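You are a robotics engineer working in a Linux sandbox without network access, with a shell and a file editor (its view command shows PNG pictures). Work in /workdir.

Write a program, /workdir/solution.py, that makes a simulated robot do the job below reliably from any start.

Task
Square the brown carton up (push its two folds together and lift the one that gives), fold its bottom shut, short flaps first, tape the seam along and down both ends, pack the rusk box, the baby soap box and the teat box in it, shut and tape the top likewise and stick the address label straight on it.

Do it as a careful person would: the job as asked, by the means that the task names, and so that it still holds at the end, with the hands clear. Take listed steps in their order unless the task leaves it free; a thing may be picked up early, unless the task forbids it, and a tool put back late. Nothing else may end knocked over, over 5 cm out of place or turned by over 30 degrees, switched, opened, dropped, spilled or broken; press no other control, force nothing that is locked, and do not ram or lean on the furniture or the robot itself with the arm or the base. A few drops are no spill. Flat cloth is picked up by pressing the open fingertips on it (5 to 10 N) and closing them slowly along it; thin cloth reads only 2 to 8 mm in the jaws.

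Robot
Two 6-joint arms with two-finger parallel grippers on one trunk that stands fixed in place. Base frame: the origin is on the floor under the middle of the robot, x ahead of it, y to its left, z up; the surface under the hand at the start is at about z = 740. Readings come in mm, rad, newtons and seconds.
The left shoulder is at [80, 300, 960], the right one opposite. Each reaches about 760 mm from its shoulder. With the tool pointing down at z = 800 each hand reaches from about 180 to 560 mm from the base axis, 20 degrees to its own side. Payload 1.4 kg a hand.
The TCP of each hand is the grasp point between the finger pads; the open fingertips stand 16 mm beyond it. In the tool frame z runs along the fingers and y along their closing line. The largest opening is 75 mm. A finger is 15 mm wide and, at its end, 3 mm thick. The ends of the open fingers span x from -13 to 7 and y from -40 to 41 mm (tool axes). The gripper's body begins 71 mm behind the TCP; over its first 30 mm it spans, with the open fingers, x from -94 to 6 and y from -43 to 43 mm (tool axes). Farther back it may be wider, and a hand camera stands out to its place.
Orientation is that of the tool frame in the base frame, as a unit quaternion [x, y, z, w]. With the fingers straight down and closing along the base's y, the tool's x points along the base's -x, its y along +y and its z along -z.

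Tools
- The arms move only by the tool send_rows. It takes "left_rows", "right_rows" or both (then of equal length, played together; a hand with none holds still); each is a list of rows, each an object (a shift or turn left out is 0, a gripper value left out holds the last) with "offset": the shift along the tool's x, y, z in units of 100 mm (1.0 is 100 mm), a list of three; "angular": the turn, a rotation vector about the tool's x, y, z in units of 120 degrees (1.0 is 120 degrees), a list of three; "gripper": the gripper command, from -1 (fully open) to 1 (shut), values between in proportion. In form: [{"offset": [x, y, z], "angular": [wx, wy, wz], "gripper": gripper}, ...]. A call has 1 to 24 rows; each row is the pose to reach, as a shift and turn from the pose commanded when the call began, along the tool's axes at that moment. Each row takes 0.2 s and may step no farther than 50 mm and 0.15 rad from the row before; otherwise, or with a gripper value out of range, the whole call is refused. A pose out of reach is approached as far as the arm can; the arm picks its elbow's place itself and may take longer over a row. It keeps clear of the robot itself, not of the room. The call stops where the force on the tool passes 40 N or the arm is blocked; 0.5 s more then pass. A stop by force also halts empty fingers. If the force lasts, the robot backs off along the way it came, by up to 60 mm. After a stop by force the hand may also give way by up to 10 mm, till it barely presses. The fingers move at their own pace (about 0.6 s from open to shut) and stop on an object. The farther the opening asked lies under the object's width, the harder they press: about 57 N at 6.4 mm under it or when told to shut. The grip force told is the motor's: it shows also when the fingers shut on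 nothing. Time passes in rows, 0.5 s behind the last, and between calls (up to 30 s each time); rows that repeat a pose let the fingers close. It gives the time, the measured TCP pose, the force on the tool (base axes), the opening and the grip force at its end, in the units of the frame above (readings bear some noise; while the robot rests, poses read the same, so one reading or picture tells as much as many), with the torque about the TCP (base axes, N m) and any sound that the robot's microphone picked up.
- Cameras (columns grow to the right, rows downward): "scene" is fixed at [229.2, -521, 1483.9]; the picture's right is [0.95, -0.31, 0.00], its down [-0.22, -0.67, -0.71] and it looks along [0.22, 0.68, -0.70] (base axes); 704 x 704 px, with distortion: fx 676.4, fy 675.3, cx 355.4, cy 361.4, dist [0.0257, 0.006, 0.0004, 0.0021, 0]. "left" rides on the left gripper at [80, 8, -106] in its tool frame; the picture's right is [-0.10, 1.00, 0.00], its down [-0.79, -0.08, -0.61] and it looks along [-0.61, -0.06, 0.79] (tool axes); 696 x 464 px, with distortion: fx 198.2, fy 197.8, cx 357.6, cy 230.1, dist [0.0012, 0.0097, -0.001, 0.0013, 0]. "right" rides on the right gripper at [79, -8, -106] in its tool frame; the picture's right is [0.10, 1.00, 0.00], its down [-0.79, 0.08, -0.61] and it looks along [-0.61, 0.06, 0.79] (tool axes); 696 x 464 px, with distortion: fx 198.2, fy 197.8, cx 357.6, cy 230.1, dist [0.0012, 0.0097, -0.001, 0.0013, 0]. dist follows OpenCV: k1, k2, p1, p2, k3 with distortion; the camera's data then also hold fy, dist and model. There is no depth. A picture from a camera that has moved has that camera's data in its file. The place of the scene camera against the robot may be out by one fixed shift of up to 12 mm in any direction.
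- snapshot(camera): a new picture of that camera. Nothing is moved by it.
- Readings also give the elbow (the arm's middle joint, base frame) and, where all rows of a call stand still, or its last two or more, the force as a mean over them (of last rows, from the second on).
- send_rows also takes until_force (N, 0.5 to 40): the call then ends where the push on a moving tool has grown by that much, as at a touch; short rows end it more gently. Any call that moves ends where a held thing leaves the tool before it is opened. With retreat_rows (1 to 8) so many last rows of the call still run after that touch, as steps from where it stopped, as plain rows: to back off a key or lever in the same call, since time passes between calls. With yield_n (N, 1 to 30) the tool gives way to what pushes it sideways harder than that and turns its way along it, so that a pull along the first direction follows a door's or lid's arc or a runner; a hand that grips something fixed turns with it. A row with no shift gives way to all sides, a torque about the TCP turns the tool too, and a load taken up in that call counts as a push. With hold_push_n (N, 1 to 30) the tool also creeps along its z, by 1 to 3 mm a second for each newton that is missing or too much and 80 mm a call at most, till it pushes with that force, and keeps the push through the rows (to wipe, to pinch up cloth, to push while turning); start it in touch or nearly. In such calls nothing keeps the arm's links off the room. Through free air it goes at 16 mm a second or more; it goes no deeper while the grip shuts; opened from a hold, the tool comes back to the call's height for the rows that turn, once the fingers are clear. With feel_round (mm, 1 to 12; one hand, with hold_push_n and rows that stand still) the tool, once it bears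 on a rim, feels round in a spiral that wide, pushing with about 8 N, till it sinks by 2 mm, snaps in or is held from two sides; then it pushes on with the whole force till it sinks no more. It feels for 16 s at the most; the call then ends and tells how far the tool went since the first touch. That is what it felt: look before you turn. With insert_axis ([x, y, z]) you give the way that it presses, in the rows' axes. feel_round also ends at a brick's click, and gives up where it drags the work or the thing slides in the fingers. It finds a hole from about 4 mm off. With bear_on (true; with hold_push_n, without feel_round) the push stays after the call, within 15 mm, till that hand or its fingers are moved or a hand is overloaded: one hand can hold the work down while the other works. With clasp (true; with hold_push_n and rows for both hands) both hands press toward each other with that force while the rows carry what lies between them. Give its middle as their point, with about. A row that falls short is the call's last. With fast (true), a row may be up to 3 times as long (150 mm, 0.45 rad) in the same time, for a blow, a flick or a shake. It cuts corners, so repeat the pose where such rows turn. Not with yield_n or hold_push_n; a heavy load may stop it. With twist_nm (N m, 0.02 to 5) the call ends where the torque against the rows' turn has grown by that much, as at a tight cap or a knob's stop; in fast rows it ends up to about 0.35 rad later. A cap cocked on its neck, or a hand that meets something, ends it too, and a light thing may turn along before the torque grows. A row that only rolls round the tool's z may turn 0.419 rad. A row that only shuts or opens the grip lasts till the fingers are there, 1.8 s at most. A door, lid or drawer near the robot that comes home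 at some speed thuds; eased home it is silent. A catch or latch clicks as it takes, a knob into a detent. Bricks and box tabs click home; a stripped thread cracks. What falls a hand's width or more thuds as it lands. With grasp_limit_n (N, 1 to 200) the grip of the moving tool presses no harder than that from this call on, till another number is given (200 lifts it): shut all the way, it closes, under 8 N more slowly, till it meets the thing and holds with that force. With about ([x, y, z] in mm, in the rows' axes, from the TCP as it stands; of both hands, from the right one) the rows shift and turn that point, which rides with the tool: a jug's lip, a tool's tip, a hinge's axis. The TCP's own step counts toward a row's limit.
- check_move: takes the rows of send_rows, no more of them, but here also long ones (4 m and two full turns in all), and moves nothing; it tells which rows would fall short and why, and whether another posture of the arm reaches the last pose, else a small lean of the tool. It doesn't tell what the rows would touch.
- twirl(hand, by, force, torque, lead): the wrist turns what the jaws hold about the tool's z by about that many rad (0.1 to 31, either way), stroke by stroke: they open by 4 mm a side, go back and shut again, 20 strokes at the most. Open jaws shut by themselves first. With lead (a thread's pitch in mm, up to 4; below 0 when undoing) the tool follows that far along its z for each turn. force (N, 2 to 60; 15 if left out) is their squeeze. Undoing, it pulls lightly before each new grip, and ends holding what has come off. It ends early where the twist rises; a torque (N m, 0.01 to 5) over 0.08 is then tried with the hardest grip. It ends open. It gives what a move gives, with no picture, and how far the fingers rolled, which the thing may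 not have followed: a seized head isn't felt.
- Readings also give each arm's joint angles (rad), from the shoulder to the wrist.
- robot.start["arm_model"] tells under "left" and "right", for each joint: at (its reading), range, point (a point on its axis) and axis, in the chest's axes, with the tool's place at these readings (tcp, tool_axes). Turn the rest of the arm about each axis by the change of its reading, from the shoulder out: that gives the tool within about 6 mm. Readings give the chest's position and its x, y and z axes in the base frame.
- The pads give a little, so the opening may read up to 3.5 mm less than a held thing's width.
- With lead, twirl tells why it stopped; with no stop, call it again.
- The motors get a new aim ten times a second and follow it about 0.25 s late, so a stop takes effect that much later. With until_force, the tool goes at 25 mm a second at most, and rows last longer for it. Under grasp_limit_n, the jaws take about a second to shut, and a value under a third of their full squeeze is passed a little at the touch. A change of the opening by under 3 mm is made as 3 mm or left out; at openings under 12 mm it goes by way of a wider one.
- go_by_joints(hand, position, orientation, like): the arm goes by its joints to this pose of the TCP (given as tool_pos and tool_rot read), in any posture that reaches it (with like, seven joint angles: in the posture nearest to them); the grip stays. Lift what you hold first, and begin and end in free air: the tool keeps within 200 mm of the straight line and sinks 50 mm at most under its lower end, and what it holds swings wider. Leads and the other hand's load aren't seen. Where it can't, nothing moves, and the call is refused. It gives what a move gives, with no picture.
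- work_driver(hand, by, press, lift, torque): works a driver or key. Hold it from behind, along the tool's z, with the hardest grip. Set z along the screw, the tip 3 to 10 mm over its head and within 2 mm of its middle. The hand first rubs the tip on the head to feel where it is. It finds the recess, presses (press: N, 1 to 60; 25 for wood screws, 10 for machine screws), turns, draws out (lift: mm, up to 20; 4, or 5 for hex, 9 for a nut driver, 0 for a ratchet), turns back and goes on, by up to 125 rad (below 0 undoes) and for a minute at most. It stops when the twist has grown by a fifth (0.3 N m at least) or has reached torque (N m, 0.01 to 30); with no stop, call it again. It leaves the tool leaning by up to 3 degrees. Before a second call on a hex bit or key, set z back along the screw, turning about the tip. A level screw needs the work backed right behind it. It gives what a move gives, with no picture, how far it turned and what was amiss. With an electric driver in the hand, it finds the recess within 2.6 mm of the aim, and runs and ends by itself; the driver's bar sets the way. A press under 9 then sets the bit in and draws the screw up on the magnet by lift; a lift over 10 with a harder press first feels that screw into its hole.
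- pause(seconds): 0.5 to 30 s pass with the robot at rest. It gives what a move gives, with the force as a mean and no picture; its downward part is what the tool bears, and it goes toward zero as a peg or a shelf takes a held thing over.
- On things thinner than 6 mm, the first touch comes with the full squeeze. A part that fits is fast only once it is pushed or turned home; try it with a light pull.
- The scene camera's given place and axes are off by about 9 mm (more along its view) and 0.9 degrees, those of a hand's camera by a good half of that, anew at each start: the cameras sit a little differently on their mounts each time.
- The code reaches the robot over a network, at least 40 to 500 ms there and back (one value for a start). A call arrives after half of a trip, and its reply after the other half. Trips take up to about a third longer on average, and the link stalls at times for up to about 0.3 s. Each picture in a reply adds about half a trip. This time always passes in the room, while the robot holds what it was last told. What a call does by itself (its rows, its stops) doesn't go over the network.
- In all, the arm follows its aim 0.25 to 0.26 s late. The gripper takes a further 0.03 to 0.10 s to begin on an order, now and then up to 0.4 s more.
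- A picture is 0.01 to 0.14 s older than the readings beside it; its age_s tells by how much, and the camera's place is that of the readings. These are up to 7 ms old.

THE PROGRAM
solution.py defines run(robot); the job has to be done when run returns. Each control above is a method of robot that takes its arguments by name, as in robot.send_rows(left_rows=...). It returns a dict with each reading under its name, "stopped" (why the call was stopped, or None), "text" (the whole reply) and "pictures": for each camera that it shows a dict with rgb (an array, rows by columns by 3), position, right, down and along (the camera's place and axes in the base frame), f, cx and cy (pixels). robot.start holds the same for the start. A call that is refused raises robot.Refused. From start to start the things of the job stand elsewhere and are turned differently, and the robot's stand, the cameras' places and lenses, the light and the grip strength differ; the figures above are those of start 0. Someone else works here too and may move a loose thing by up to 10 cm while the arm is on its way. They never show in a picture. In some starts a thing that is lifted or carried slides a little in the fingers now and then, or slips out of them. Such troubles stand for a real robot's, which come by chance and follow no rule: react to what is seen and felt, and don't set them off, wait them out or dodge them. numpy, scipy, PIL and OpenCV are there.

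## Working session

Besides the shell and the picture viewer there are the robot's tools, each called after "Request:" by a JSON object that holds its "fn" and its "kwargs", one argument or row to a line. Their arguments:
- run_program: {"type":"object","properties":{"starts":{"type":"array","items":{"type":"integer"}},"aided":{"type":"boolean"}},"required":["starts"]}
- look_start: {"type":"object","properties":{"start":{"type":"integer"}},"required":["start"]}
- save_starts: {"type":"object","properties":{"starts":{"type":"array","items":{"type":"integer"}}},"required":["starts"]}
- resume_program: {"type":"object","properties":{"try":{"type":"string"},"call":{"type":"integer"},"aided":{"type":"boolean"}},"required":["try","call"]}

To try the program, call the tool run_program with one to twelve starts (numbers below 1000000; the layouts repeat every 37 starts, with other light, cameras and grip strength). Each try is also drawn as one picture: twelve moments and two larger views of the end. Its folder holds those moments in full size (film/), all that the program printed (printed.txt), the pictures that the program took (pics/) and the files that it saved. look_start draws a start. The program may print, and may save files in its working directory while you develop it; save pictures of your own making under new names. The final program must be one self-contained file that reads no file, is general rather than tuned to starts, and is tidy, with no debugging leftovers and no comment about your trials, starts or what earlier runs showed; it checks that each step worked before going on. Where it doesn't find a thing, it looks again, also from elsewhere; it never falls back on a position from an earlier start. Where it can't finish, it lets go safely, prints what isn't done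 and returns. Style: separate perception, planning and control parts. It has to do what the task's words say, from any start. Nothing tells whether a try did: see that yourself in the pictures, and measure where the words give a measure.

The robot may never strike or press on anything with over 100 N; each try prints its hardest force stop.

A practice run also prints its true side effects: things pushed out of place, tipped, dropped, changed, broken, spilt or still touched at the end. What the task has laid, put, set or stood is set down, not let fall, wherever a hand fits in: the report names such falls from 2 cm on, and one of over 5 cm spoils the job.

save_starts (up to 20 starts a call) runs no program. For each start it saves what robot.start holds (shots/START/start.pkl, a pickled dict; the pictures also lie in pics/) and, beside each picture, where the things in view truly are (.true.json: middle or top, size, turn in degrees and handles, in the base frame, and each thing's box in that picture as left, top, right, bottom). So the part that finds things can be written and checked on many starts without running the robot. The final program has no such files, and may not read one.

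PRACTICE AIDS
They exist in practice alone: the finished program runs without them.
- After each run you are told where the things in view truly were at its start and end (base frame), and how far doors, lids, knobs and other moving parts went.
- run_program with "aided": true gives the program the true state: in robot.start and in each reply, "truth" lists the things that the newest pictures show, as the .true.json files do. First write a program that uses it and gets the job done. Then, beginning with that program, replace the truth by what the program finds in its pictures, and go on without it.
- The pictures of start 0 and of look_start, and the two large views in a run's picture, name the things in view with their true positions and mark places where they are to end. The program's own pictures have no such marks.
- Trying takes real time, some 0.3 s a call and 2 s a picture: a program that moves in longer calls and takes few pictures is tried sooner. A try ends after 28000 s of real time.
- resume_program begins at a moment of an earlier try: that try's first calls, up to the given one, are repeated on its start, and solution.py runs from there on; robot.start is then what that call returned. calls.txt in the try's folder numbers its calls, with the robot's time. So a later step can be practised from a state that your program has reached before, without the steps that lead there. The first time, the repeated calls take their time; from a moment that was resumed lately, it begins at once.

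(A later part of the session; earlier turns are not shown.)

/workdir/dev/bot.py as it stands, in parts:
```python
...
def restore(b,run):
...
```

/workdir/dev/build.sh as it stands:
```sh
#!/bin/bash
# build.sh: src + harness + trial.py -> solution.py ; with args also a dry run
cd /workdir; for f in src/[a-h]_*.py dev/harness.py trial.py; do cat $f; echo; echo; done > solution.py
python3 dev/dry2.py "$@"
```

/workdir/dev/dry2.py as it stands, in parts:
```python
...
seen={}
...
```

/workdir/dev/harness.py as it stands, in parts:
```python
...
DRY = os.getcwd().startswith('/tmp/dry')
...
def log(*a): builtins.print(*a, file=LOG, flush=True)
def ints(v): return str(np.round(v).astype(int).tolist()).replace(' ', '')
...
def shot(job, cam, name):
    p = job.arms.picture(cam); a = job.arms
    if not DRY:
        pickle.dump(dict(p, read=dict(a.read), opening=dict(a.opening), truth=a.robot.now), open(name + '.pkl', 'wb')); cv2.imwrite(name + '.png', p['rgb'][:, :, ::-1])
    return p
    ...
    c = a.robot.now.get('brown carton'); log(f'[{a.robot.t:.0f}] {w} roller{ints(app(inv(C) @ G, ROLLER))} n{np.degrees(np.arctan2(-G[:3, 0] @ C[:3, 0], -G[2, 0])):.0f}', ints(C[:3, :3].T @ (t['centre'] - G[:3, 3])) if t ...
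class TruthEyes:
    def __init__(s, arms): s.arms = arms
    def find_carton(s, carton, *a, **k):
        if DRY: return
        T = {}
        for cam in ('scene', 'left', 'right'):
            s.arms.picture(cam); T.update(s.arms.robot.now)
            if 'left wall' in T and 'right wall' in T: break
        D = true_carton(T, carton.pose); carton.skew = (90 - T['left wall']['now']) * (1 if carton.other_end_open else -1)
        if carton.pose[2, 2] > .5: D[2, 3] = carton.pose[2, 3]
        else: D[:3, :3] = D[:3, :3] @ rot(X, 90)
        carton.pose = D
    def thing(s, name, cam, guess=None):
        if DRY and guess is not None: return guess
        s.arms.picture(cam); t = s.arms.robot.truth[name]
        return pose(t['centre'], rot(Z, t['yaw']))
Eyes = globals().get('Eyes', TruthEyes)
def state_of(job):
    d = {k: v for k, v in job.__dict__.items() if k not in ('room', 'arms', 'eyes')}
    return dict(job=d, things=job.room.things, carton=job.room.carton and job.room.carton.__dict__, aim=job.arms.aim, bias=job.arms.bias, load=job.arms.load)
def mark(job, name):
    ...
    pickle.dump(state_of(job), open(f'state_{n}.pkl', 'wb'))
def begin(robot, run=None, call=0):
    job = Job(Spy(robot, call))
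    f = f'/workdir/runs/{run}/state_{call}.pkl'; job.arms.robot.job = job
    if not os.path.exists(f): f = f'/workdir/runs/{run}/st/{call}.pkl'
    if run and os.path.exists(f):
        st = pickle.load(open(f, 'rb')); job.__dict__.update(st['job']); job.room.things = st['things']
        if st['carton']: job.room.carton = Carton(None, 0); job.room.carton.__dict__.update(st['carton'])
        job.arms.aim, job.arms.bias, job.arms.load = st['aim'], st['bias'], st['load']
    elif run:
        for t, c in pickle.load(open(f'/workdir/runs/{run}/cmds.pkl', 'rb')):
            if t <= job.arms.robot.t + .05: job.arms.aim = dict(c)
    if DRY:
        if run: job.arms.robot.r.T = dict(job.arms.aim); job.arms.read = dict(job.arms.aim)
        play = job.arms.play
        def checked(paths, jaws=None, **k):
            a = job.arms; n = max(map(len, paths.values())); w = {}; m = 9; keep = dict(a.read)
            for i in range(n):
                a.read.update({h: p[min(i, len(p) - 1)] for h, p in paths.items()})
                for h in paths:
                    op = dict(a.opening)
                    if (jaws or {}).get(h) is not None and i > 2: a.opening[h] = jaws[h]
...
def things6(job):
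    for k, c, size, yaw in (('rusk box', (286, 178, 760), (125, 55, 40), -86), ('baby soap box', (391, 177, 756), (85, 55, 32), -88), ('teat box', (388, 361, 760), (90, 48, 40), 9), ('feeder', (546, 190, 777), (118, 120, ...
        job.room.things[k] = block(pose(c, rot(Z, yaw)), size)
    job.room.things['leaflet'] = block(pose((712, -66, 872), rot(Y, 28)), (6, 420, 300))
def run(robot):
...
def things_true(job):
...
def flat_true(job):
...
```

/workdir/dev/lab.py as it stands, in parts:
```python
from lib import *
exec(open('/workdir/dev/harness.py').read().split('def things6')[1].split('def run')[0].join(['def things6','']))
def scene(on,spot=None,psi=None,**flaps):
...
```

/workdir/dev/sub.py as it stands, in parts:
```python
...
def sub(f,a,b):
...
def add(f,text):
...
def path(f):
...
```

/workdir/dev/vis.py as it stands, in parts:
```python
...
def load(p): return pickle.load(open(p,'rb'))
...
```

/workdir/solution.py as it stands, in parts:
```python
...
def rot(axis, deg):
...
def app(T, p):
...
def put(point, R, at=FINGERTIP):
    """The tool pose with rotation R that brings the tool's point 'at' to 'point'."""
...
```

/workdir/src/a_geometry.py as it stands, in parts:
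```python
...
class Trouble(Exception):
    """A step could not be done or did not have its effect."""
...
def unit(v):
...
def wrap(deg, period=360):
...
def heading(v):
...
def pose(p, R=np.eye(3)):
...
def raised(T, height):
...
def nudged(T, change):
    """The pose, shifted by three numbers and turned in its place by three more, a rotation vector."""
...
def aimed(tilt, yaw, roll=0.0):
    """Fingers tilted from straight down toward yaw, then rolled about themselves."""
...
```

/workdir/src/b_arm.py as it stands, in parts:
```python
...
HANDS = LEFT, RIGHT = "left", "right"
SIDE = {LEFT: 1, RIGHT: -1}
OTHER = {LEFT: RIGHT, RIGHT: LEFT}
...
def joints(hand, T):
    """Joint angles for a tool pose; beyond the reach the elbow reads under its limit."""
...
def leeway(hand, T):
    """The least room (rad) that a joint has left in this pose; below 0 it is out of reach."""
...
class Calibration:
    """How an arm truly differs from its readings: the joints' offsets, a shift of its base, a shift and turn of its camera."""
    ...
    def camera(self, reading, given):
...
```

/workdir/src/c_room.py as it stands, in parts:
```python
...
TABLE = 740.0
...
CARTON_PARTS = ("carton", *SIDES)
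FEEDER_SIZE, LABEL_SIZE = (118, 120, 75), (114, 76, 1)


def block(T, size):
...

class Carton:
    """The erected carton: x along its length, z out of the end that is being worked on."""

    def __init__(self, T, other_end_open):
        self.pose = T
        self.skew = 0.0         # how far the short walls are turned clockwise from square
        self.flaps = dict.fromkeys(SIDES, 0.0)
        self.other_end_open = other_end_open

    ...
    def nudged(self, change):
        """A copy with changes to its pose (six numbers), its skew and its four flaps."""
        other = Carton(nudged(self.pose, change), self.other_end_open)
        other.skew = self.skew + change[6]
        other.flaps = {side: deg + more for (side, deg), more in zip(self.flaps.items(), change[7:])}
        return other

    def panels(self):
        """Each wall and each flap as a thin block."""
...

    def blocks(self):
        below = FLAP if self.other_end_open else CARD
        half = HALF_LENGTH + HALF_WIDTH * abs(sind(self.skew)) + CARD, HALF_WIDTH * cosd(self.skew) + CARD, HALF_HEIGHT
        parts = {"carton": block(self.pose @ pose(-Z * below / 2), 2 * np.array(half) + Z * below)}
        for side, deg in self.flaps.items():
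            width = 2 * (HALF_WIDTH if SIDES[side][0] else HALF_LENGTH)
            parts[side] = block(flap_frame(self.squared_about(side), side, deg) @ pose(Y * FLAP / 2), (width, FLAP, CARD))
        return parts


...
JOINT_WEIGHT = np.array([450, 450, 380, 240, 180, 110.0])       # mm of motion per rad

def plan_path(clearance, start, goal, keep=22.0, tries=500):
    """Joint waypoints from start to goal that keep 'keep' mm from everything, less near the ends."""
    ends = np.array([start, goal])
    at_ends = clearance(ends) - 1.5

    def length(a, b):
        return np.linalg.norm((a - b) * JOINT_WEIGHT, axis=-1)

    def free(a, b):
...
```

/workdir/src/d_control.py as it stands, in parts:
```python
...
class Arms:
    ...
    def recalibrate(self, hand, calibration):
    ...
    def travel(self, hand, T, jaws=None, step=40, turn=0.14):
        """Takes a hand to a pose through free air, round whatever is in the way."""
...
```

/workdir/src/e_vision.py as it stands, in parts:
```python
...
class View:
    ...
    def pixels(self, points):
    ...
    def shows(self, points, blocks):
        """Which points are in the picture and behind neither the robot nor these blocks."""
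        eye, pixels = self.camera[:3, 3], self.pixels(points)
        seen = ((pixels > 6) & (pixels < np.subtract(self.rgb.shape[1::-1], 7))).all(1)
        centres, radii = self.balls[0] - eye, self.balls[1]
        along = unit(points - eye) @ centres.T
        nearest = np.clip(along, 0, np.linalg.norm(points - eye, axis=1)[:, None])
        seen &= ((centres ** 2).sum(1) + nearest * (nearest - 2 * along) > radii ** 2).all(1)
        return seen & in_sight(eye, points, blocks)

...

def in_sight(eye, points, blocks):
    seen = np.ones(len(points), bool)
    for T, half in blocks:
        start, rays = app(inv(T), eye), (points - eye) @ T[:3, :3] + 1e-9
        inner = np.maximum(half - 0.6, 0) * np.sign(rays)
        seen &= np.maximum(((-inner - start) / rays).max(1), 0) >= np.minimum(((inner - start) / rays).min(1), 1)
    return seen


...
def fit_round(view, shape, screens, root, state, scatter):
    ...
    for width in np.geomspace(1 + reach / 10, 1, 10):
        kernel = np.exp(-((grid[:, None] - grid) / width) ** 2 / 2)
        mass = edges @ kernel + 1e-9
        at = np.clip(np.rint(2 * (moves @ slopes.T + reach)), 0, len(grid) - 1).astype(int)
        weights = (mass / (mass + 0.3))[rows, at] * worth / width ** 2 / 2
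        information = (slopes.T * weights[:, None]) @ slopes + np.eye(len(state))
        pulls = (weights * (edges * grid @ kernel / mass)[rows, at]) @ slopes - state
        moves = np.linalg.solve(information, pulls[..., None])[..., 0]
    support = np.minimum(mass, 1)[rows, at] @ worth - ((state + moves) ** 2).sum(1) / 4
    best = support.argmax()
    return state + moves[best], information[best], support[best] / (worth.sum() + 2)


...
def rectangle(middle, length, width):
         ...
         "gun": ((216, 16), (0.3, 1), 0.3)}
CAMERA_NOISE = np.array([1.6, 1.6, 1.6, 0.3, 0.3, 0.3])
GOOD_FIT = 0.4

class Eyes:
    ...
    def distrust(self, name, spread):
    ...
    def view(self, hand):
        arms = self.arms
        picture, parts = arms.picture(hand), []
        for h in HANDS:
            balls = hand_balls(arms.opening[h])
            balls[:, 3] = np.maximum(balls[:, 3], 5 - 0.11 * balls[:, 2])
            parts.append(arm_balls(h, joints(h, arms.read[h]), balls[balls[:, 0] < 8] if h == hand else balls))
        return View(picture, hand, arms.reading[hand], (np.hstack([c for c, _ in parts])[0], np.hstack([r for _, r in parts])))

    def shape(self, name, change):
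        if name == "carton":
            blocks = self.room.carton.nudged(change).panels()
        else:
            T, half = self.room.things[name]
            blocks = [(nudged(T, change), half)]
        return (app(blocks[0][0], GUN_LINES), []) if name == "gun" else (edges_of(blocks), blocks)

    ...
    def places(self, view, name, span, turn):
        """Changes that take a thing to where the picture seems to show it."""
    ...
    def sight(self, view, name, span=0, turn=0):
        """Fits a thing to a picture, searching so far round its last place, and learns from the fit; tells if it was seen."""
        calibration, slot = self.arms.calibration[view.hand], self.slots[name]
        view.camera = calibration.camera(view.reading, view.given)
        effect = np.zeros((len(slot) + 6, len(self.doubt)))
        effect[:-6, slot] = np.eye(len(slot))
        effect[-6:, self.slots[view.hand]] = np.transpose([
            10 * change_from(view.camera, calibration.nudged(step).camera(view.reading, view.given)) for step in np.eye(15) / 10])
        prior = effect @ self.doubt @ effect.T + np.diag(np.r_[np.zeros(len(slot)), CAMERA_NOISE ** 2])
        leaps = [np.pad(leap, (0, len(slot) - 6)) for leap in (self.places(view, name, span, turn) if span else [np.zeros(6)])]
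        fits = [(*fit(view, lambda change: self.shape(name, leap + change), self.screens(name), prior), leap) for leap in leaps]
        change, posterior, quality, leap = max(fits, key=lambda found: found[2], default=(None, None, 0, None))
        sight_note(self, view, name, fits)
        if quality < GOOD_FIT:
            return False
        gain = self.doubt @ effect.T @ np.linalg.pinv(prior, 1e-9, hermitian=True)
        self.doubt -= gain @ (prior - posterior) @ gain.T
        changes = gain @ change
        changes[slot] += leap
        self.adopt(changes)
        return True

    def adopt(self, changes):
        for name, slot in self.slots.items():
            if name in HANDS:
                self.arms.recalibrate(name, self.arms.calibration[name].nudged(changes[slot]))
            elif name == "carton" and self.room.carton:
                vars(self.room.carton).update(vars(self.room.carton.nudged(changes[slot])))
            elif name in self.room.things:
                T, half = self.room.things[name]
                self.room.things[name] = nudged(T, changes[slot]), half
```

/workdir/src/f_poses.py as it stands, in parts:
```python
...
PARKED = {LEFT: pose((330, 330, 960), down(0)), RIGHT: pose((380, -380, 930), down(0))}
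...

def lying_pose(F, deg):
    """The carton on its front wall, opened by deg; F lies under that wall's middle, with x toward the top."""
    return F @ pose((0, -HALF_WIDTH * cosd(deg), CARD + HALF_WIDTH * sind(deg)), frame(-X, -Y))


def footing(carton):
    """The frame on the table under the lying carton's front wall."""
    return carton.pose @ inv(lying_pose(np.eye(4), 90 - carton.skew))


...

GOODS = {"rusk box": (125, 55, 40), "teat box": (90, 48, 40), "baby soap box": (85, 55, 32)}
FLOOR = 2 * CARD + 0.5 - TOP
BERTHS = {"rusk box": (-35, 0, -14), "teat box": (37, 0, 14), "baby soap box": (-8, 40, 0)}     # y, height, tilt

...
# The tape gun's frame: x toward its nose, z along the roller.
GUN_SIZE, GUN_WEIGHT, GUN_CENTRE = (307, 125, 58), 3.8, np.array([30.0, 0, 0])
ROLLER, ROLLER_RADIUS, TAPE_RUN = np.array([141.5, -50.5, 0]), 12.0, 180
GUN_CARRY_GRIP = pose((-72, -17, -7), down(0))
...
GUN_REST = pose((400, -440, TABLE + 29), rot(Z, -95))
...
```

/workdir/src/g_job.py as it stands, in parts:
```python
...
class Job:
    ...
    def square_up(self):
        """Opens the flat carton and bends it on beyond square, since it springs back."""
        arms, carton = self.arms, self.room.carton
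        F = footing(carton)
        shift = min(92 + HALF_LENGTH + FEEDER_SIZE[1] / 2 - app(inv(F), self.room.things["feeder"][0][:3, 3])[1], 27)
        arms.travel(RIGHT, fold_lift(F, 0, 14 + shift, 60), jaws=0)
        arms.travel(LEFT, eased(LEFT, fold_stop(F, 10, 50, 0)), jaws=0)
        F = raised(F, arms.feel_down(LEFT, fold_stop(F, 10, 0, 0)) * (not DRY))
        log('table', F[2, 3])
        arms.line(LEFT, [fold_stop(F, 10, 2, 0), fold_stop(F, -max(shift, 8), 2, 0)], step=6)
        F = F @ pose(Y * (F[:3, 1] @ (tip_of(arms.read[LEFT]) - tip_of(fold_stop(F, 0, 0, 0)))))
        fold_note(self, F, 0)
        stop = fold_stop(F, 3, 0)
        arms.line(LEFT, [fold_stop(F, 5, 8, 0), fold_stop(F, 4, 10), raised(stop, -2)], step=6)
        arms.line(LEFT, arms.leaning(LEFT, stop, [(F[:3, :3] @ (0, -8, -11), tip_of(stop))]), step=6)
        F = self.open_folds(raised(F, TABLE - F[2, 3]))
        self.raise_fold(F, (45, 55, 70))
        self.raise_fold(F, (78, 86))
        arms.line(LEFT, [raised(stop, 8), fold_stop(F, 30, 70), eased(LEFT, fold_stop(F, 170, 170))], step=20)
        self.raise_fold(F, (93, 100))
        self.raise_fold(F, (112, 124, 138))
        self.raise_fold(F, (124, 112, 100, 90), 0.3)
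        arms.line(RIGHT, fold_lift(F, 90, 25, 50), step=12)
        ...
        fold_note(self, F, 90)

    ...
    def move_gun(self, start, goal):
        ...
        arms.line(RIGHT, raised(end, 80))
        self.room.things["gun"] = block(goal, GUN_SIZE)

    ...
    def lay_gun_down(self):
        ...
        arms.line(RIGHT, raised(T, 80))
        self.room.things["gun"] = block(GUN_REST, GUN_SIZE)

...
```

```bash
cd /workdir; python3 - <<'E'
import sys; sys.path.insert(0,'/workdir/dev')
from sub import *
sub('e','''        centres, radii = self.balls[0] - eye, self.balls[1]
        along = unit(points - eye) @ centres.T
        nearest = np.clip(along, 0, np.linalg.norm(points - eye, axis=1)[:, None])
        seen &= ((centres ** 2).sum(1) + nearest * (nearest - 2 * along) > radii ** 2).all(1)
        return seen & in_sight(eye, points, blocks)''','''        seen[seen] = in_sight(self.camera[:3, 3], points[seen], blocks, self.balls)
        return seen''')
sub('e',"eye, pixels = self.camera[:3, 3], self.pixels(points)","pixels = self.pixels(points)")
sub('e','''def in_sight(eye, points, blocks):
    seen = np.ones(len(points), bool)
''','''def in_sight(eye, points, blocks, balls):
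    centres, radii = balls[0][0] - eye, balls[1]
    along = unit(points - eye) @ centres.T
    nearest = np.clip(along, 0, np.linalg.norm(points - eye, axis=1)[:, None])
    seen = ((centres ** 2).sum(1) + nearest * (nearest - 2 * along) > radii ** 2).all(1)
''')
sub('e',"(np.hstack([c for c, _ in parts])[0], np.hstack([r for _, r in parts]))","[np.hstack(part) for part in zip(*parts)]")
sub('e','''    support = np.minimum(mass, 1)[rows, at] @ worth - ((state + moves) ** 2).sum(1) / 4
''','''    beyond_chance = mass - cv2.blur(mass, (25, 1))
    support = beyond_chance[rows, at] @ worth - ((state + moves) ** 2).sum(1) / 6
''')
sub('e',"GOOD_FIT = 0.4","GOOD_FIT = 0.17")
sub('e',"(self.places(view, name, span, turn) if span else [np.zeros(6)])","[np.zeros(6)] + (self.places(view, name, span, turn) if span else [])")
sub('e',"CAMERA_NOISE =","CAMERA_PLACE, LINE_OF_SIGHT = (80, 0, -106), rot(Y, -10) @ Z\nCAMERA_NOISE =")
add('e','''
    def viewpoints(self, hand, target, name=None, distance=340):
        """Free and reachable poses from which the hand's camera has the target in plain view, the nearest first."""
        arms = self.arms
        turns = [aimed(tilt, yaw, roll) for tilt in (8, 22, 36, 50) for yaw in range(-150, 181, 30) for roll in range(-80, 81, 40)]
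        poses = [put(target - distance * R @ LINE_OF_SIGHT, R, CAMERA_PLACE) for R in turns]
        poses = [T for T in poses if leeway(hand, T) > 0.17]
        clearance, screens = arms.clearance(hand), self.screens(name)
        points = np.vstack([target, rectangle(target, 120, 120)]) + 20 * Z
        poses = [T for T in poses if clearance(joints(hand, T)).min() > 22
                 and in_sight(app(T, CAMERA_PLACE), points, screens, clearance.other_arm).sum() > 3]
        return sorted(poses, key=lambda T: stride(hand, T, arms.aim[hand]))

    def views(self, hand, target, name, count, here=False, distance=340):
        """Pictures of the target: the first from near by, each further one from as different a posture as there is."""
        used = []
        for _ in range(count):
            if used or not here:
                poses = self.viewpoints(hand, target, name, distance) or self.viewpoints(hand, target, name, distance + 70)
                if not poses:
                    return
                self.arms.travel(hand, max(poses, key=lambda T: min([stride(hand, T, U) for U in used[here:]], default=0)),
                                 jaws=None if len(self.arms.load[hand]) else 0)
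            used.append(self.arms.aim[hand])
            yield self.view(hand)

    def pose_of(self, name):
        return self.room.carton.pose if name == "carton" else self.room.things[name][0]

    def find(self, name, hand, spread=LOOSE, here=False):
        """Looks for a thing round its last place, if need be from several sides; tells its pose."""
        for view in self.views(hand, self.pose_of(name)[:3, 3], name, 4, here):
            self.distrust(name, spread)
            seen = self.sight(view, name, 130, 90 if name in GOODS else 30)
            self.distrust(name, ())
            if seen:
                return self.pose_of(name)
        raise Trouble(f"the {name} is not to be seen")

    def discover(self, view, name, near):
        """Searches a picture for a thing whose place is not yet known."""
        self.room.lay_out(name, pose(near))
        self.distrust(name, LOOSE)
        if self.sight(view, name, 400, 90 if name in GOODS else 60):
            return True
        self.room.take_out(name)
        return False

    def survey(self):
        """Finds all things, and calibrates each arm by looking at them from several postures."""
        found = []
        for hand, wanted in ((LEFT, ("label", *GOODS, "carton")), (RIGHT, ("gun",))):
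            self.arms.travel(OTHER[hand], PARKED[OTHER[hand]], jaws=0)
            for out, aside in ((480, 170), (420, 340), (480, 0), (220, 520)):
                near = np.array([out, aside * SIDE[hand] - 130 * (hand == RIGHT), TABLE])
                for view in self.views(hand, near, None, not set(wanted) <= set(found), distance=380):
                    for name in found[::-1]:
                        self.sight(view, name)
                    found += [name for name in wanted if name not in found and self.discover(view, name, near)]
            if not set(wanted) <= set(found):
                raise Trouble("not found: " + ", ".join(set(wanted) - set(found)))
            for view in self.views(hand, self.pose_of("carton")[:3, 3] + 60 * Y, "carton", 5):
                for name in found[::-1]:
                    self.sight(view, name)
        for name in found:
            self.distrust(name, ())
''')
sub('e',"GOOD_FIT = 0.17\n","""GOOD_FIT = 0.17
# How far a thing may lie from where it is sought: shift and turn, then a carton's skew and flaps.
LOOSE = (9, 9, 0, 0, 0, 4)
LYING = (9, 9, 2, 0, 0, 4, 7, 1, 1, 0, 1)
OPEN = (*LOOSE, 5, 3, 3, 3, 3)
AJAR = (5, 5, 0, 0, 0, 2.5, 2, 8, 8, 8, 8)
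SHUT = (*LOOSE, 1.5)
""")
sub('e','''                self.room.things[name] = nudged(T, changes[slot]), half
''','''                self.room.place(name, nudged(T, changes[slot]))
''')
sub('e','''                T, half = self.room.things[name]
                self.room.place(name, nudged(T, changes[slot]))''','''                self.room.place(name, nudged(self.pose_of(name), changes[slot]))''')
sub('c',"FEEDER_SIZE, LABEL_SIZE = (118, 120, 75), (114, 76, 1)\n",'''GOODS = {"rusk box": (125, 55, 40), "teat box": (90, 48, 40), "baby soap box": (85, 55, 32)}
SIZES = {**GOODS, "gun": (307, 125, 58), "label": (114, 76, 0.2), "feeder": (118, 120, 75)}
''')
sub('f','GOODS = {"rusk box": (125, 55, 40), "teat box": (90, 48, 40), "baby soap box": (85, 55, 32)}\n','')
sub('f','GUN_SIZE, GUN_WEIGHT, GUN_CENTRE = (307, 125, 58), 3.8,','GUN_WEIGHT, GUN_CENTRE = 3.8,')
s=open(path('f')).read();i=s.index('def lying_pose');j=s.index('def footing');lp=s[i:j];open(path('f'),'w').write(s[:i]+s[j:])
sub('c','class Carton:',lp+'class Carton:')
sub('c','''    def blocks(self):
        return {**self''','''    def place(self, name, T):
        """Notes a thing's pose.  The label tells where its feeder is, and behind that leans the instruction board."""
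        self.things[name] = block(T, SIZES[name])
        if name == "label":
            self.place("feeder", T @ pose((26, 0, -38)))
            self.things["board"] = block(T @ pose((192, -256, 57), rot(Y, 28)), (6, 420, 300))

    def lay_out(self, name, F):
        """Notes a thing as it lies before the work, at the frame F on the table."""
        if name == "carton":
            self.carton = Carton(lying_pose(F, 2), True, 88)
        else:
            self.place(name, raised(F, SIZES["feeder"][2] if name == "label" else SIZES[name][2] / 2))

    def take_out(self, name):
        if name == "carton":
            self.carton = None
        for part in ("label", "feeder", "board") if name == "label" else (name,):
            self.things.pop(part, None)

    def blocks(self):
        return {**self''')
sub('c','''other_end_open):
        self.pose = T
        self.skew = 0.0         #''','''other_end_open, skew=0.0):
        self.pose = T
        self.skew = skew        #''')
sub('c','''self.other_end_open)
        other.skew = self.skew + change[6]
''','''self.other_end_open, self.skew + change[6])
''')
sub('c','''def plan_path(''','''def stride(hand, A, B):
    return np.linalg.norm((joints(hand, A) - joints(hand, B)) * JOINT_WEIGHT)


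def plan_path(''')
sub('g','FEEDER_SIZE[1]','SIZES["feeder"][1]')
sub('g','self.room.things["gun"] = block(goal, GUN_SIZE)','self.room.place("gun", goal)')
sub('g','self.room.things["gun"] = block(GUN_REST, GUN_SIZE)','self.room.place("gun", GUN_REST)')

# harness
h='/workdir/dev/harness.py';s=open(h).read()
i=s.index('class TruthEyes');j=s.index('def state_of')
s=s[:i]+'''TN = {'label': 'address label', 'gun': 'blue tape gun', 'carton': 'brown carton'}
def vision_miss(eyes, name, T):
    if name != 'carton':
        t = T.get(TN.get(name, name)); C = eyes.pose_of(name)
        return t and f"{ints(C[:3, 3] - t['centre'])}{wrap(heading(C[:3, 0]) - t['yaw'] + 90 * (name == 'label'), 180):.0f}"
    P = np.array([b[0][:3, 3] for b in eyes.room.carton.panels()]); e = {}
    for k, t in T.items():
        if k == 'brown carton' or 'wall' in k or 'flap' in k:
            Q = P[::3] if 'flap' not in k else np.delete(P, slice(0, 12, 3), 0); d = Q - t['centre']; e[k] = d[np.linalg.norm(d, axis=1).argmin()]
    if e: m = np.median([*e.values()], 0); return f"{ints(m)}~{max(np.linalg.norm(v - m) for v in e.values()):.0f}"
def sight_note(eyes, view, name, fits): eyes.fits = fits
_sight = Eyes.sight
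def noted_sight(eyes, view, name, span=0, turn=0):
    if DRY: return True
    r = eyes.arms.robot; os.makedirs('v', exist_ok=True)
    if not hasattr(view, 'n'): view.n = r.n; cv2.imwrite(f'v/{r.n}.png', view.rgb[:, :, ::-1])
    pickle.dump(dict(state_of(r.job), view={k: v for k, v in vars(view).items() if k not in ('rgb', 'tone')}, truth=r.now, args=(name, span, turn)), open(f'v/{view.n}_{name[:4]}.pkl', 'wb'))
    ok = _sight(eyes, view, name, span, turn); f = sys._getframe()
    while not isinstance(f.f_locals.get('self'), Job) and f.f_code.co_name not in ('trial', 'survey'): f = f.f_back
    if ok or span: log(f'@{view.n} {f.f_code.co_name} {view.hand[0]} {name[:4]}', ints([100 * f[2] for f in eyes.fits]), vision_miss(eyes, name, r.now) if ok else 'NO')
    return ok
Eyes.sight = noted_sight
'''+s[j:]
s=s.replace("bias=job.arms.bias, load=job.arms.load)","bias=job.arms.bias, load=job.arms.load, command=job.arms.command, errors={h: c.errors for h, c in job.arms.calibration.items()}, doubt=job.eyes.doubt)")
i=s.index("        st = pickle.load(open(f, 'rb')); job.__dict__");j=s.index("    if DRY:\n        if run:")
s=s[:i]+"        restore(job, pickle.load(open(f, 'rb')))\n"+s[j:]
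s=s.replace("def begin(","""def restore(job, st):
    job.__dict__.update(st['job']); job.room.things = st['things']; a = job.arms
    if st['carton']: job.room.carton = Carton(None, 0); job.room.carton.__dict__.update(st['carton'])
    a.bias, a.load, a.command = st['bias'], st['load'], dict(st.get('command', st['aim']))
    for h in HANDS: a.recalibrate(h, Calibration(h, st['errors'][h]) if 'errors' in st else a.calibration[h])
    if 'doubt' in st: job.eyes.doubt = st['doubt']
def begin(""")
s=s.replace("job.arms.robot.r.T = dict(job.arms.aim);","job.arms.robot.r.T = dict(job.arms.command);")
s=s.replace("read=dict(a.read)","read=dict(a.reading)").replace("GUN_SIZE","SIZES['gun']").replace("'leaflet'","'board'")
open(h,'w').write(s)
E
cat > trial.py <<'E'
def trial(robot):
    job = begin(robot); arms = job.arms
    job.eyes.survey(); mark(job, 'survey')
    for h in HANDS: log(h, arms.calibration[h].errors, np.sqrt(job.eyes.doubt.diagonal()[job.eyes.slots[h]]))
    log(*[f'{n[:4]}{vision_miss(job.eyes, n, arms.robot.truth)}' for n in ('carton', *TINTS)])
    if DRY: things_true(job)
    arms.travel(RIGHT, raised(job.eyes.pose_of('gun') @ GUN_CARRY_GRIP, 70), jaws=60); job.eyes.find('gun', RIGHT, here=True)
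    for v in job.eyes.views(RIGHT, job.eyes.pose_of('gun')[:3, 3], 'gun', 3, distance=240): job.eyes.sight(v, 'gun')
E
cat >> dev/harness.py <<'E'
if DRY:
    def dry_discover(eyes, view, name, near):
        job = eyes.arms.robot.job; things_true(job); flat_true(job); job.room.place('label', job.room.things['label'][0] @ pose((0, 0, 0), rot(Z, 90))); return True
    Eyes.discover = dry_discover
E
S=11 dev/build.sh
```

```text
== survey: call 26 t 43
left [0. 0. 0. 0. 0. 0. 0. 0. 0. 0. 0. 0. 0. 0. 0.] [0.5 0.6 0.8 3.5 2.  2.  2.  2.  2.  3.5 3.5 3.5 0.3 0.3 0.3]
right [0. 0. 0. 0. 0. 0. 0. 0. 0. 0. 0. 0. 0. 0. 0.] [0.5 0.6 0.8 3.5 2.  2.  2.  2.  2.  3.5 3.5 3.5 0.3 0.3 0.3]
cart[0,0,0]~1 labe[0,0,0]0 rusk[0,0,0]0 baby[0,0,0]0 teat[0,0,0]0 gun[100,-9,0]6
dry t 60 cpu 3.5
```

```bash
cd /workdir && ls && wc -l src/* && ls dev && cat trial.py && cat dev/build.sh
```

```text
dev
m.png
m1.png
m2.png
pics
runs
shots
solution.py
src
start0
trial.py
  128 src/a_geometry.py
  140 src/b_arm.py
  169 src/c_room.py
  138 src/d_control.py
  331 src/e_vision.py
  194 src/f_poses.py
  365 src/g_job.py
 1465 total
__pycache__
bot.py
build.sh
dry.py
dry2.py
harness.py
kin.py
lab.py
last.sh
lay.py
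lib.py
mont.py
see.py
steps.py
sub.py
vis.py
world.py
def trial(robot):
    job = begin(robot); arms = job.arms
    job.eyes.survey(); mark(job, 'survey')
    for h in HANDS: log(h, arms.calibration[h].errors, np.sqrt(job.eyes.doubt.diagonal()[job.eyes.slots[h]]))
    log(*[f'{n[:4]}{vision_miss(job.eyes, n, arms.robot.truth)}' for n in ('carton', *TINTS)])
    if DRY: things_true(job)
    arms.travel(RIGHT, raised(job.eyes.pose_of('gun') @ GUN_CARRY_GRIP, 70), jaws=60); job.eyes.find('gun', RIGHT, here=True)
    for v in job.eyes.views(RIGHT, job.eyes.pose_of('gun')[:3, 3], 'gun', 3, distance=240): job.eyes.sight(v, 'gun')
#!/bin/bash
# build.sh: src + harness + trial.py -> solution.py ; with args also a dry run
cd /workdir; for f in src/[a-h]_*.py dev/harness.py trial.py; do cat $f; echo; echo; done > solution.py
python3 dev/dry2.py "$@"
```

```bash
cd /workdir && cat src/a_* src/b_*
```

```text
"""Sets up, packs, tapes and labels a carton with two arms.

The parts, in order: geometry, arm model, room model and path planning,
control, perception, the steps of the job.  Lengths are in mm, forces in N
and angles in degrees, but joint angles in rad.  Poses are 4 x 4 matrices.
"""
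import copy

import cv2
import numpy as np
from scipy.ndimage import maximum_filter
from scipy.spatial.distance import cdist
from scipy.spatial.transform import Rotation


class Trouble(Exception):
    """A step could not be done or did not have its effect."""


# ---------------------------------------------------------------- geometry

X, Y, Z = np.eye(3)
FINGERTIP = np.array([0.0, 0.0, 16.0])


def unit(v):
    v = np.asarray(v, float)
    return v / np.linalg.norm(v, axis=-1, keepdims=True)


def sind(deg):
    return np.sin(np.radians(deg))


def cosd(deg):
    return np.cos(np.radians(deg))


def wrap(deg, period=360):
    return (deg + period / 2) % period - period / 2


def heading(v):
    return np.degrees(np.arctan2(v[1], v[0]))


def toward(deg):
    return np.array([cosd(deg), sind(deg), 0.0])


def rot(axis, deg):
    return Rotation.from_rotvec(unit(axis) * np.radians(deg)).as_matrix()


def rotvec(R):
    return Rotation.from_matrix(R).as_rotvec()


def frame(z, x):
    """The rotation with this z axis and its x axis as near to x as can be."""
    z = unit(z)
    x = unit(np.asarray(x, float) - np.dot(x, z) * z)
    return np.column_stack([x, np.cross(z, x), z])


def pose(p, R=np.eye(3)):
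    T = np.eye(4)
    T[:3, :3], T[:3, 3] = R, p
    return T


def inv(T):
    return pose(-T[:3, :3].T @ T[:3, 3], T[:3, :3].T)


def app(T, p):
    return np.asarray(p, float) @ T[:3, :3].T + T[:3, 3]


def moved(T, shift):
    return pose(shift) @ T


def raised(T, height):
    return moved(T, Z * height)


def backed(T, length):
    return T @ pose(-Z * length)


def nudged(T, change):
    """The pose, shifted by three numbers and turned in its place by three more, a rotation vector."""
    return pose(T[:3, 3] + change[:3], Rotation.from_rotvec(np.radians(change[3:6])).as_matrix() @ T[:3, :3])


def change_from(A, B):
    return np.r_[B[:3, 3] - A[:3, 3], np.degrees(rotvec(B[:3, :3] @ A[:3, :3].T))]


def between(A, B, f):
    turn = Rotation.from_rotvec(rotvec(A[:3, :3].T @ B[:3, :3]) * f).as_matrix()
    return pose(A[:3, 3] + f * (B[:3, 3] - A[:3, 3]), A[:3, :3] @ turn)


def gap(A, B):
    """How far two poses lie apart, in mm and rad."""
    return np.linalg.norm(A[:3, 3] - B[:3, 3]), np.linalg.norm(rotvec(A[:3, :3].T @ B[:3, :3]))


def put(point, R, at=FINGERTIP):
    """The tool pose with rotation R that brings the tool's point 'at' to 'point'."""
    return pose(np.asarray(point, float) - R @ np.asarray(at, float), R)


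def tip_of(T):
    return app(T, FINGERTIP)


def down(yaw=0.0):
    """Fingers straight down, the hand camera on the side opposite to yaw."""
    return frame(-Z, -toward(yaw))


def aimed(tilt, yaw, roll=0.0):
    """Fingers tilted from straight down toward yaw, then rolled about themselves."""
    z = -Z * cosd(tilt) + toward(yaw) * sind(tilt)
    return rot(z, roll) @ frame(z, -toward(yaw) * cosd(tilt) - Z * sind(tilt))
# --------------------------------------------------------------- arm model

HANDS = LEFT, RIGHT = "left", "right"
SIDE = {LEFT: 1, RIGHT: -1}
OTHER = {LEFT: RIGHT, RIGHT: LEFT}
UPPER_ARM, FOREARM, WRIST, HAND, HAND_OFFSET, SHOULDER_OFFSET = 264.0, 252.2, 74.0, 166.3, 44.0, 20.0
ELBOW_BEND = 0.2404
JOINT_LOW = np.array([-2.583, -1.536, ELBOW_BEND, -1.536, 0.035, -2.059])
JOINT_HIGH = np.array([3.019, 2.059, 3.054, 1.536, 3.107, 2.059])
JOINT_STIFFNESS = np.array([300, 300, 300, 14, 14.5, 12.0])     # N m per rad


def arm_base(hand):
    return np.array([60.0, 300.0 * SIDE[hand], 960.0])


def joints(hand, T):
    """Joint angles for a tool pose; beyond the reach the elbow reads under its limit."""
    side, x, z = SIDE[hand], T[:3, 0], T[:3, 2]
    wrist = T[:3, 3] - HAND * z - HAND_OFFSET * x - arm_base(hand)
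    azimuth = np.arctan2(wrist[1], wrist[0])
    out = np.array([np.cos(azimuth), np.sin(azimuth), 0.0])
    across = np.array([-out[1], out[0], 0.0])
    pitch = (np.arctan2(z @ out, z[2]) + 1.07) % (2 * np.pi) - 1.07
    link = np.sin(pitch) * out + np.cos(pitch) * Z
    span = wrist - WRIST * link - SHOULDER_OFFSET * out
    length = np.linalg.norm(span)
    elbow = np.arccos(np.clip((length ** 2 - UPPER_ARM ** 2 - FOREARM ** 2) / (2 * UPPER_ARM * FOREARM), -1, 1))
    shoulder = np.arctan2(span @ out, span[2]) - np.arctan2(FOREARM * np.sin(elbow), UPPER_ARM + FOREARM * np.cos(elbow))
    elbow += ELBOW_BEND - max(0.0, length - UPPER_ARM - FOREARM) / 100
    x0 = np.cross(across, link)
    roll = np.arctan2(x @ np.cross(z, x0), x @ x0)
    return np.array([-side * azimuth, shoulder, elbow, pitch - shoulder - elbow,
                     np.pi / 2 + side * np.arcsin(np.clip(z @ across, -1, 1)), -side * roll])


def chain(hand, q):
    """Tool poses, joint axes and points on these axes for rows of joint angles."""
    q, side = np.asarray(q, float)[..., None], SIDE[hand]
    azimuth, yaw, roll = -side * q[..., 0, :], side * (q[..., 4, :] - np.pi / 2), -side * q[..., 5, :]
    out = np.cos(azimuth) * X + np.sin(azimuth) * Y
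    across = np.cos(azimuth) * Y - np.sin(azimuth) * X
    upper, fore, link = (np.sin(a) * out + np.cos(a) * Z for a in (
        q[..., 1, :], q[..., 1, :] + q[..., 2, :] - ELBOW_BEND, q[..., 1:4, :].sum(-2)))
    base = arm_base(hand) + 0 * out
    shoulder = base + SHOULDER_OFFSET * out
    elbow = shoulder + UPPER_ARM * upper
    wrist = elbow + FOREARM * fore
    hub = wrist + WRIST * link
    z = np.cos(yaw) * link + np.sin(yaw) * across
    x0 = np.cross(across, link)
    x = np.cos(roll) * x0 + np.sin(roll) * np.cross(z, x0)
    T = np.zeros(out.shape[:-1] + (4, 4))
    T[..., :3, :] = np.stack([x, np.cross(z, x), z, hub + HAND * z + HAND_OFFSET * x], -1)
    T[..., 3, 3] = 1
    axes = np.stack([0 * out - side * Z, across, across, across, -side * x0, -side * z], -2)
    return T, axes, np.stack([base, shoulder, elbow, wrist, hub, hub], -2)


def tool_pose(hand, q):
    return chain(hand, q)[0]


def leeway(hand, T):
    """The least room (rad) that a joint has left in this pose; below 0 it is out of reach."""
    q = joints(hand, T)
    return min((q - JOINT_LOW).min(), (JOINT_HIGH - q).min())


def eased(hand, T):
    """The pose, with the fingers tipped away from the shoulder as far as the arm's reach asks."""
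    across = np.cross(T[:3, 3] - arm_base(hand), Z)
    tipped = [pose(T[:3, 3], rot(across, deg) @ T[:3, :3]) for deg in range(0, 45, 2)]
    return next((E for E in tipped if leeway(hand, E) > 0.15), T)


def jacobian(hand, q, point):
    """Metres that a point of the tool moves for each rad of each joint (6 x 3)."""
    _, axes, points = chain(hand, q)
    return np.cross(axes, np.asarray(point, float) - points) / 1000


def wind_up(hand, q, loads):
    """How far the joints' aims must lie beyond q for the tool to exert loads [(force, point)]."""
    return sum((jacobian(hand, q, p) @ np.asarray(f, float) for f, p in loads), np.zeros(6)) / JOINT_STIFFNESS


class Calibration:
    """How an arm truly differs from its readings: the joints' offsets, a shift of its base, a shift and turn of its camera."""

    SPREAD = np.array([0.5, 0.6, 0.8, 3.5, 2, 2, 2, 2, 2, 3.5, 3.5, 3.5, 0.35, 0.35, 0.35])

    def __init__(self, hand, errors=np.zeros(15)):
        self.hand, self.errors, self.offsets = hand, errors, np.radians(errors[:6])
        home = pose(arm_base(hand) + 220 * X, down())
        self.shift = errors[6:9] + (home - tool_pose(hand, joints(hand, home) + self.offsets))[:3, 3]

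    def nudged(self, change):
        return Calibration(self.hand, self.errors + change)

    def true(self, reading):
        return moved(tool_pose(self.hand, joints(self.hand, reading) + self.offsets), self.shift)

    def camera(self, reading, given):
        return self.true(reading) @ inv(reading) @ given @ nudged(np.eye(4), self.errors[9:])

    def command(self, T):
        """What to command for the true pose T; at a joint's limit only the fingertips' place is made good."""
        exact = tool_pose(self.hand, joints(self.hand, moved(T, -self.shift)) - self.offsets)
        for part in np.linspace(0, 1, 6):
            command = between(exact, T, part)
            command = moved(command, tip_of(T) - tip_of(self.true(command)))
            if leeway(self.hand, command) > 0.02:
                return command
        if leeway(self.hand, T) < 0:
            raise Trouble(f"out of the {self.hand} arm's reach")
        return T


def hand_balls(opening):
    """The hand as rows of x, y, z and radius in the tool frame."""
    balls = []
    for z, thick, x0 in ((15, 1.5, -8), (5, 3.5, -13), (-10, 6.5, -20), (-25, 12, -33), (-40, 18, -52), (-55, 24, -78)):
        for x in np.linspace(x0, 7, 2 if z > -20 else 4):
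            balls += [(x, side * (opening / 2 + y), z, 0) for side in (-1, 1) for y in (0, thick)]
    balls += [(x, y, z, 0) for z in (-71, -101) for x in np.linspace(-94, 6, 5) for y in np.linspace(-50, 50, 5)]
    balls += [(-44, 0, z, 35) for z in (-120, -145, -170)] + [(x, 0, x / 6 - 125, 6) for x in (10, 35, 60)]
    return np.array(balls + [(-95, 0, -166, 33), (84, 0, -112, 20)], float)


def arm_balls(hand, q, tool_balls):
    """Centres (rows of q x balls x 3) and radii of the balls that cover a hand and its arm."""
    T, _, points = chain(hand, np.atleast_2d(q))
    centres = [tool_balls[:, :3] @ T[:, :3, :3].transpose(0, 2, 1) + T[:, None, :3, 3]]
    radii = [tool_balls[:, 3]]
    for joint, radius, parts in ((1, 45, np.linspace(0.4, 1, 5)), (2, 40, np.linspace(0, 1, 8)), (3, 40, np.linspace(0, 1, 3))):
        a, b = points[:, None, joint], points[:, None, joint + 1]
        centres.append(a + (b - a) * parts[:, None])
        radii.append(np.full(len(parts), radius))
    return np.concatenate(centres, 1), np.concatenate(radii)
```

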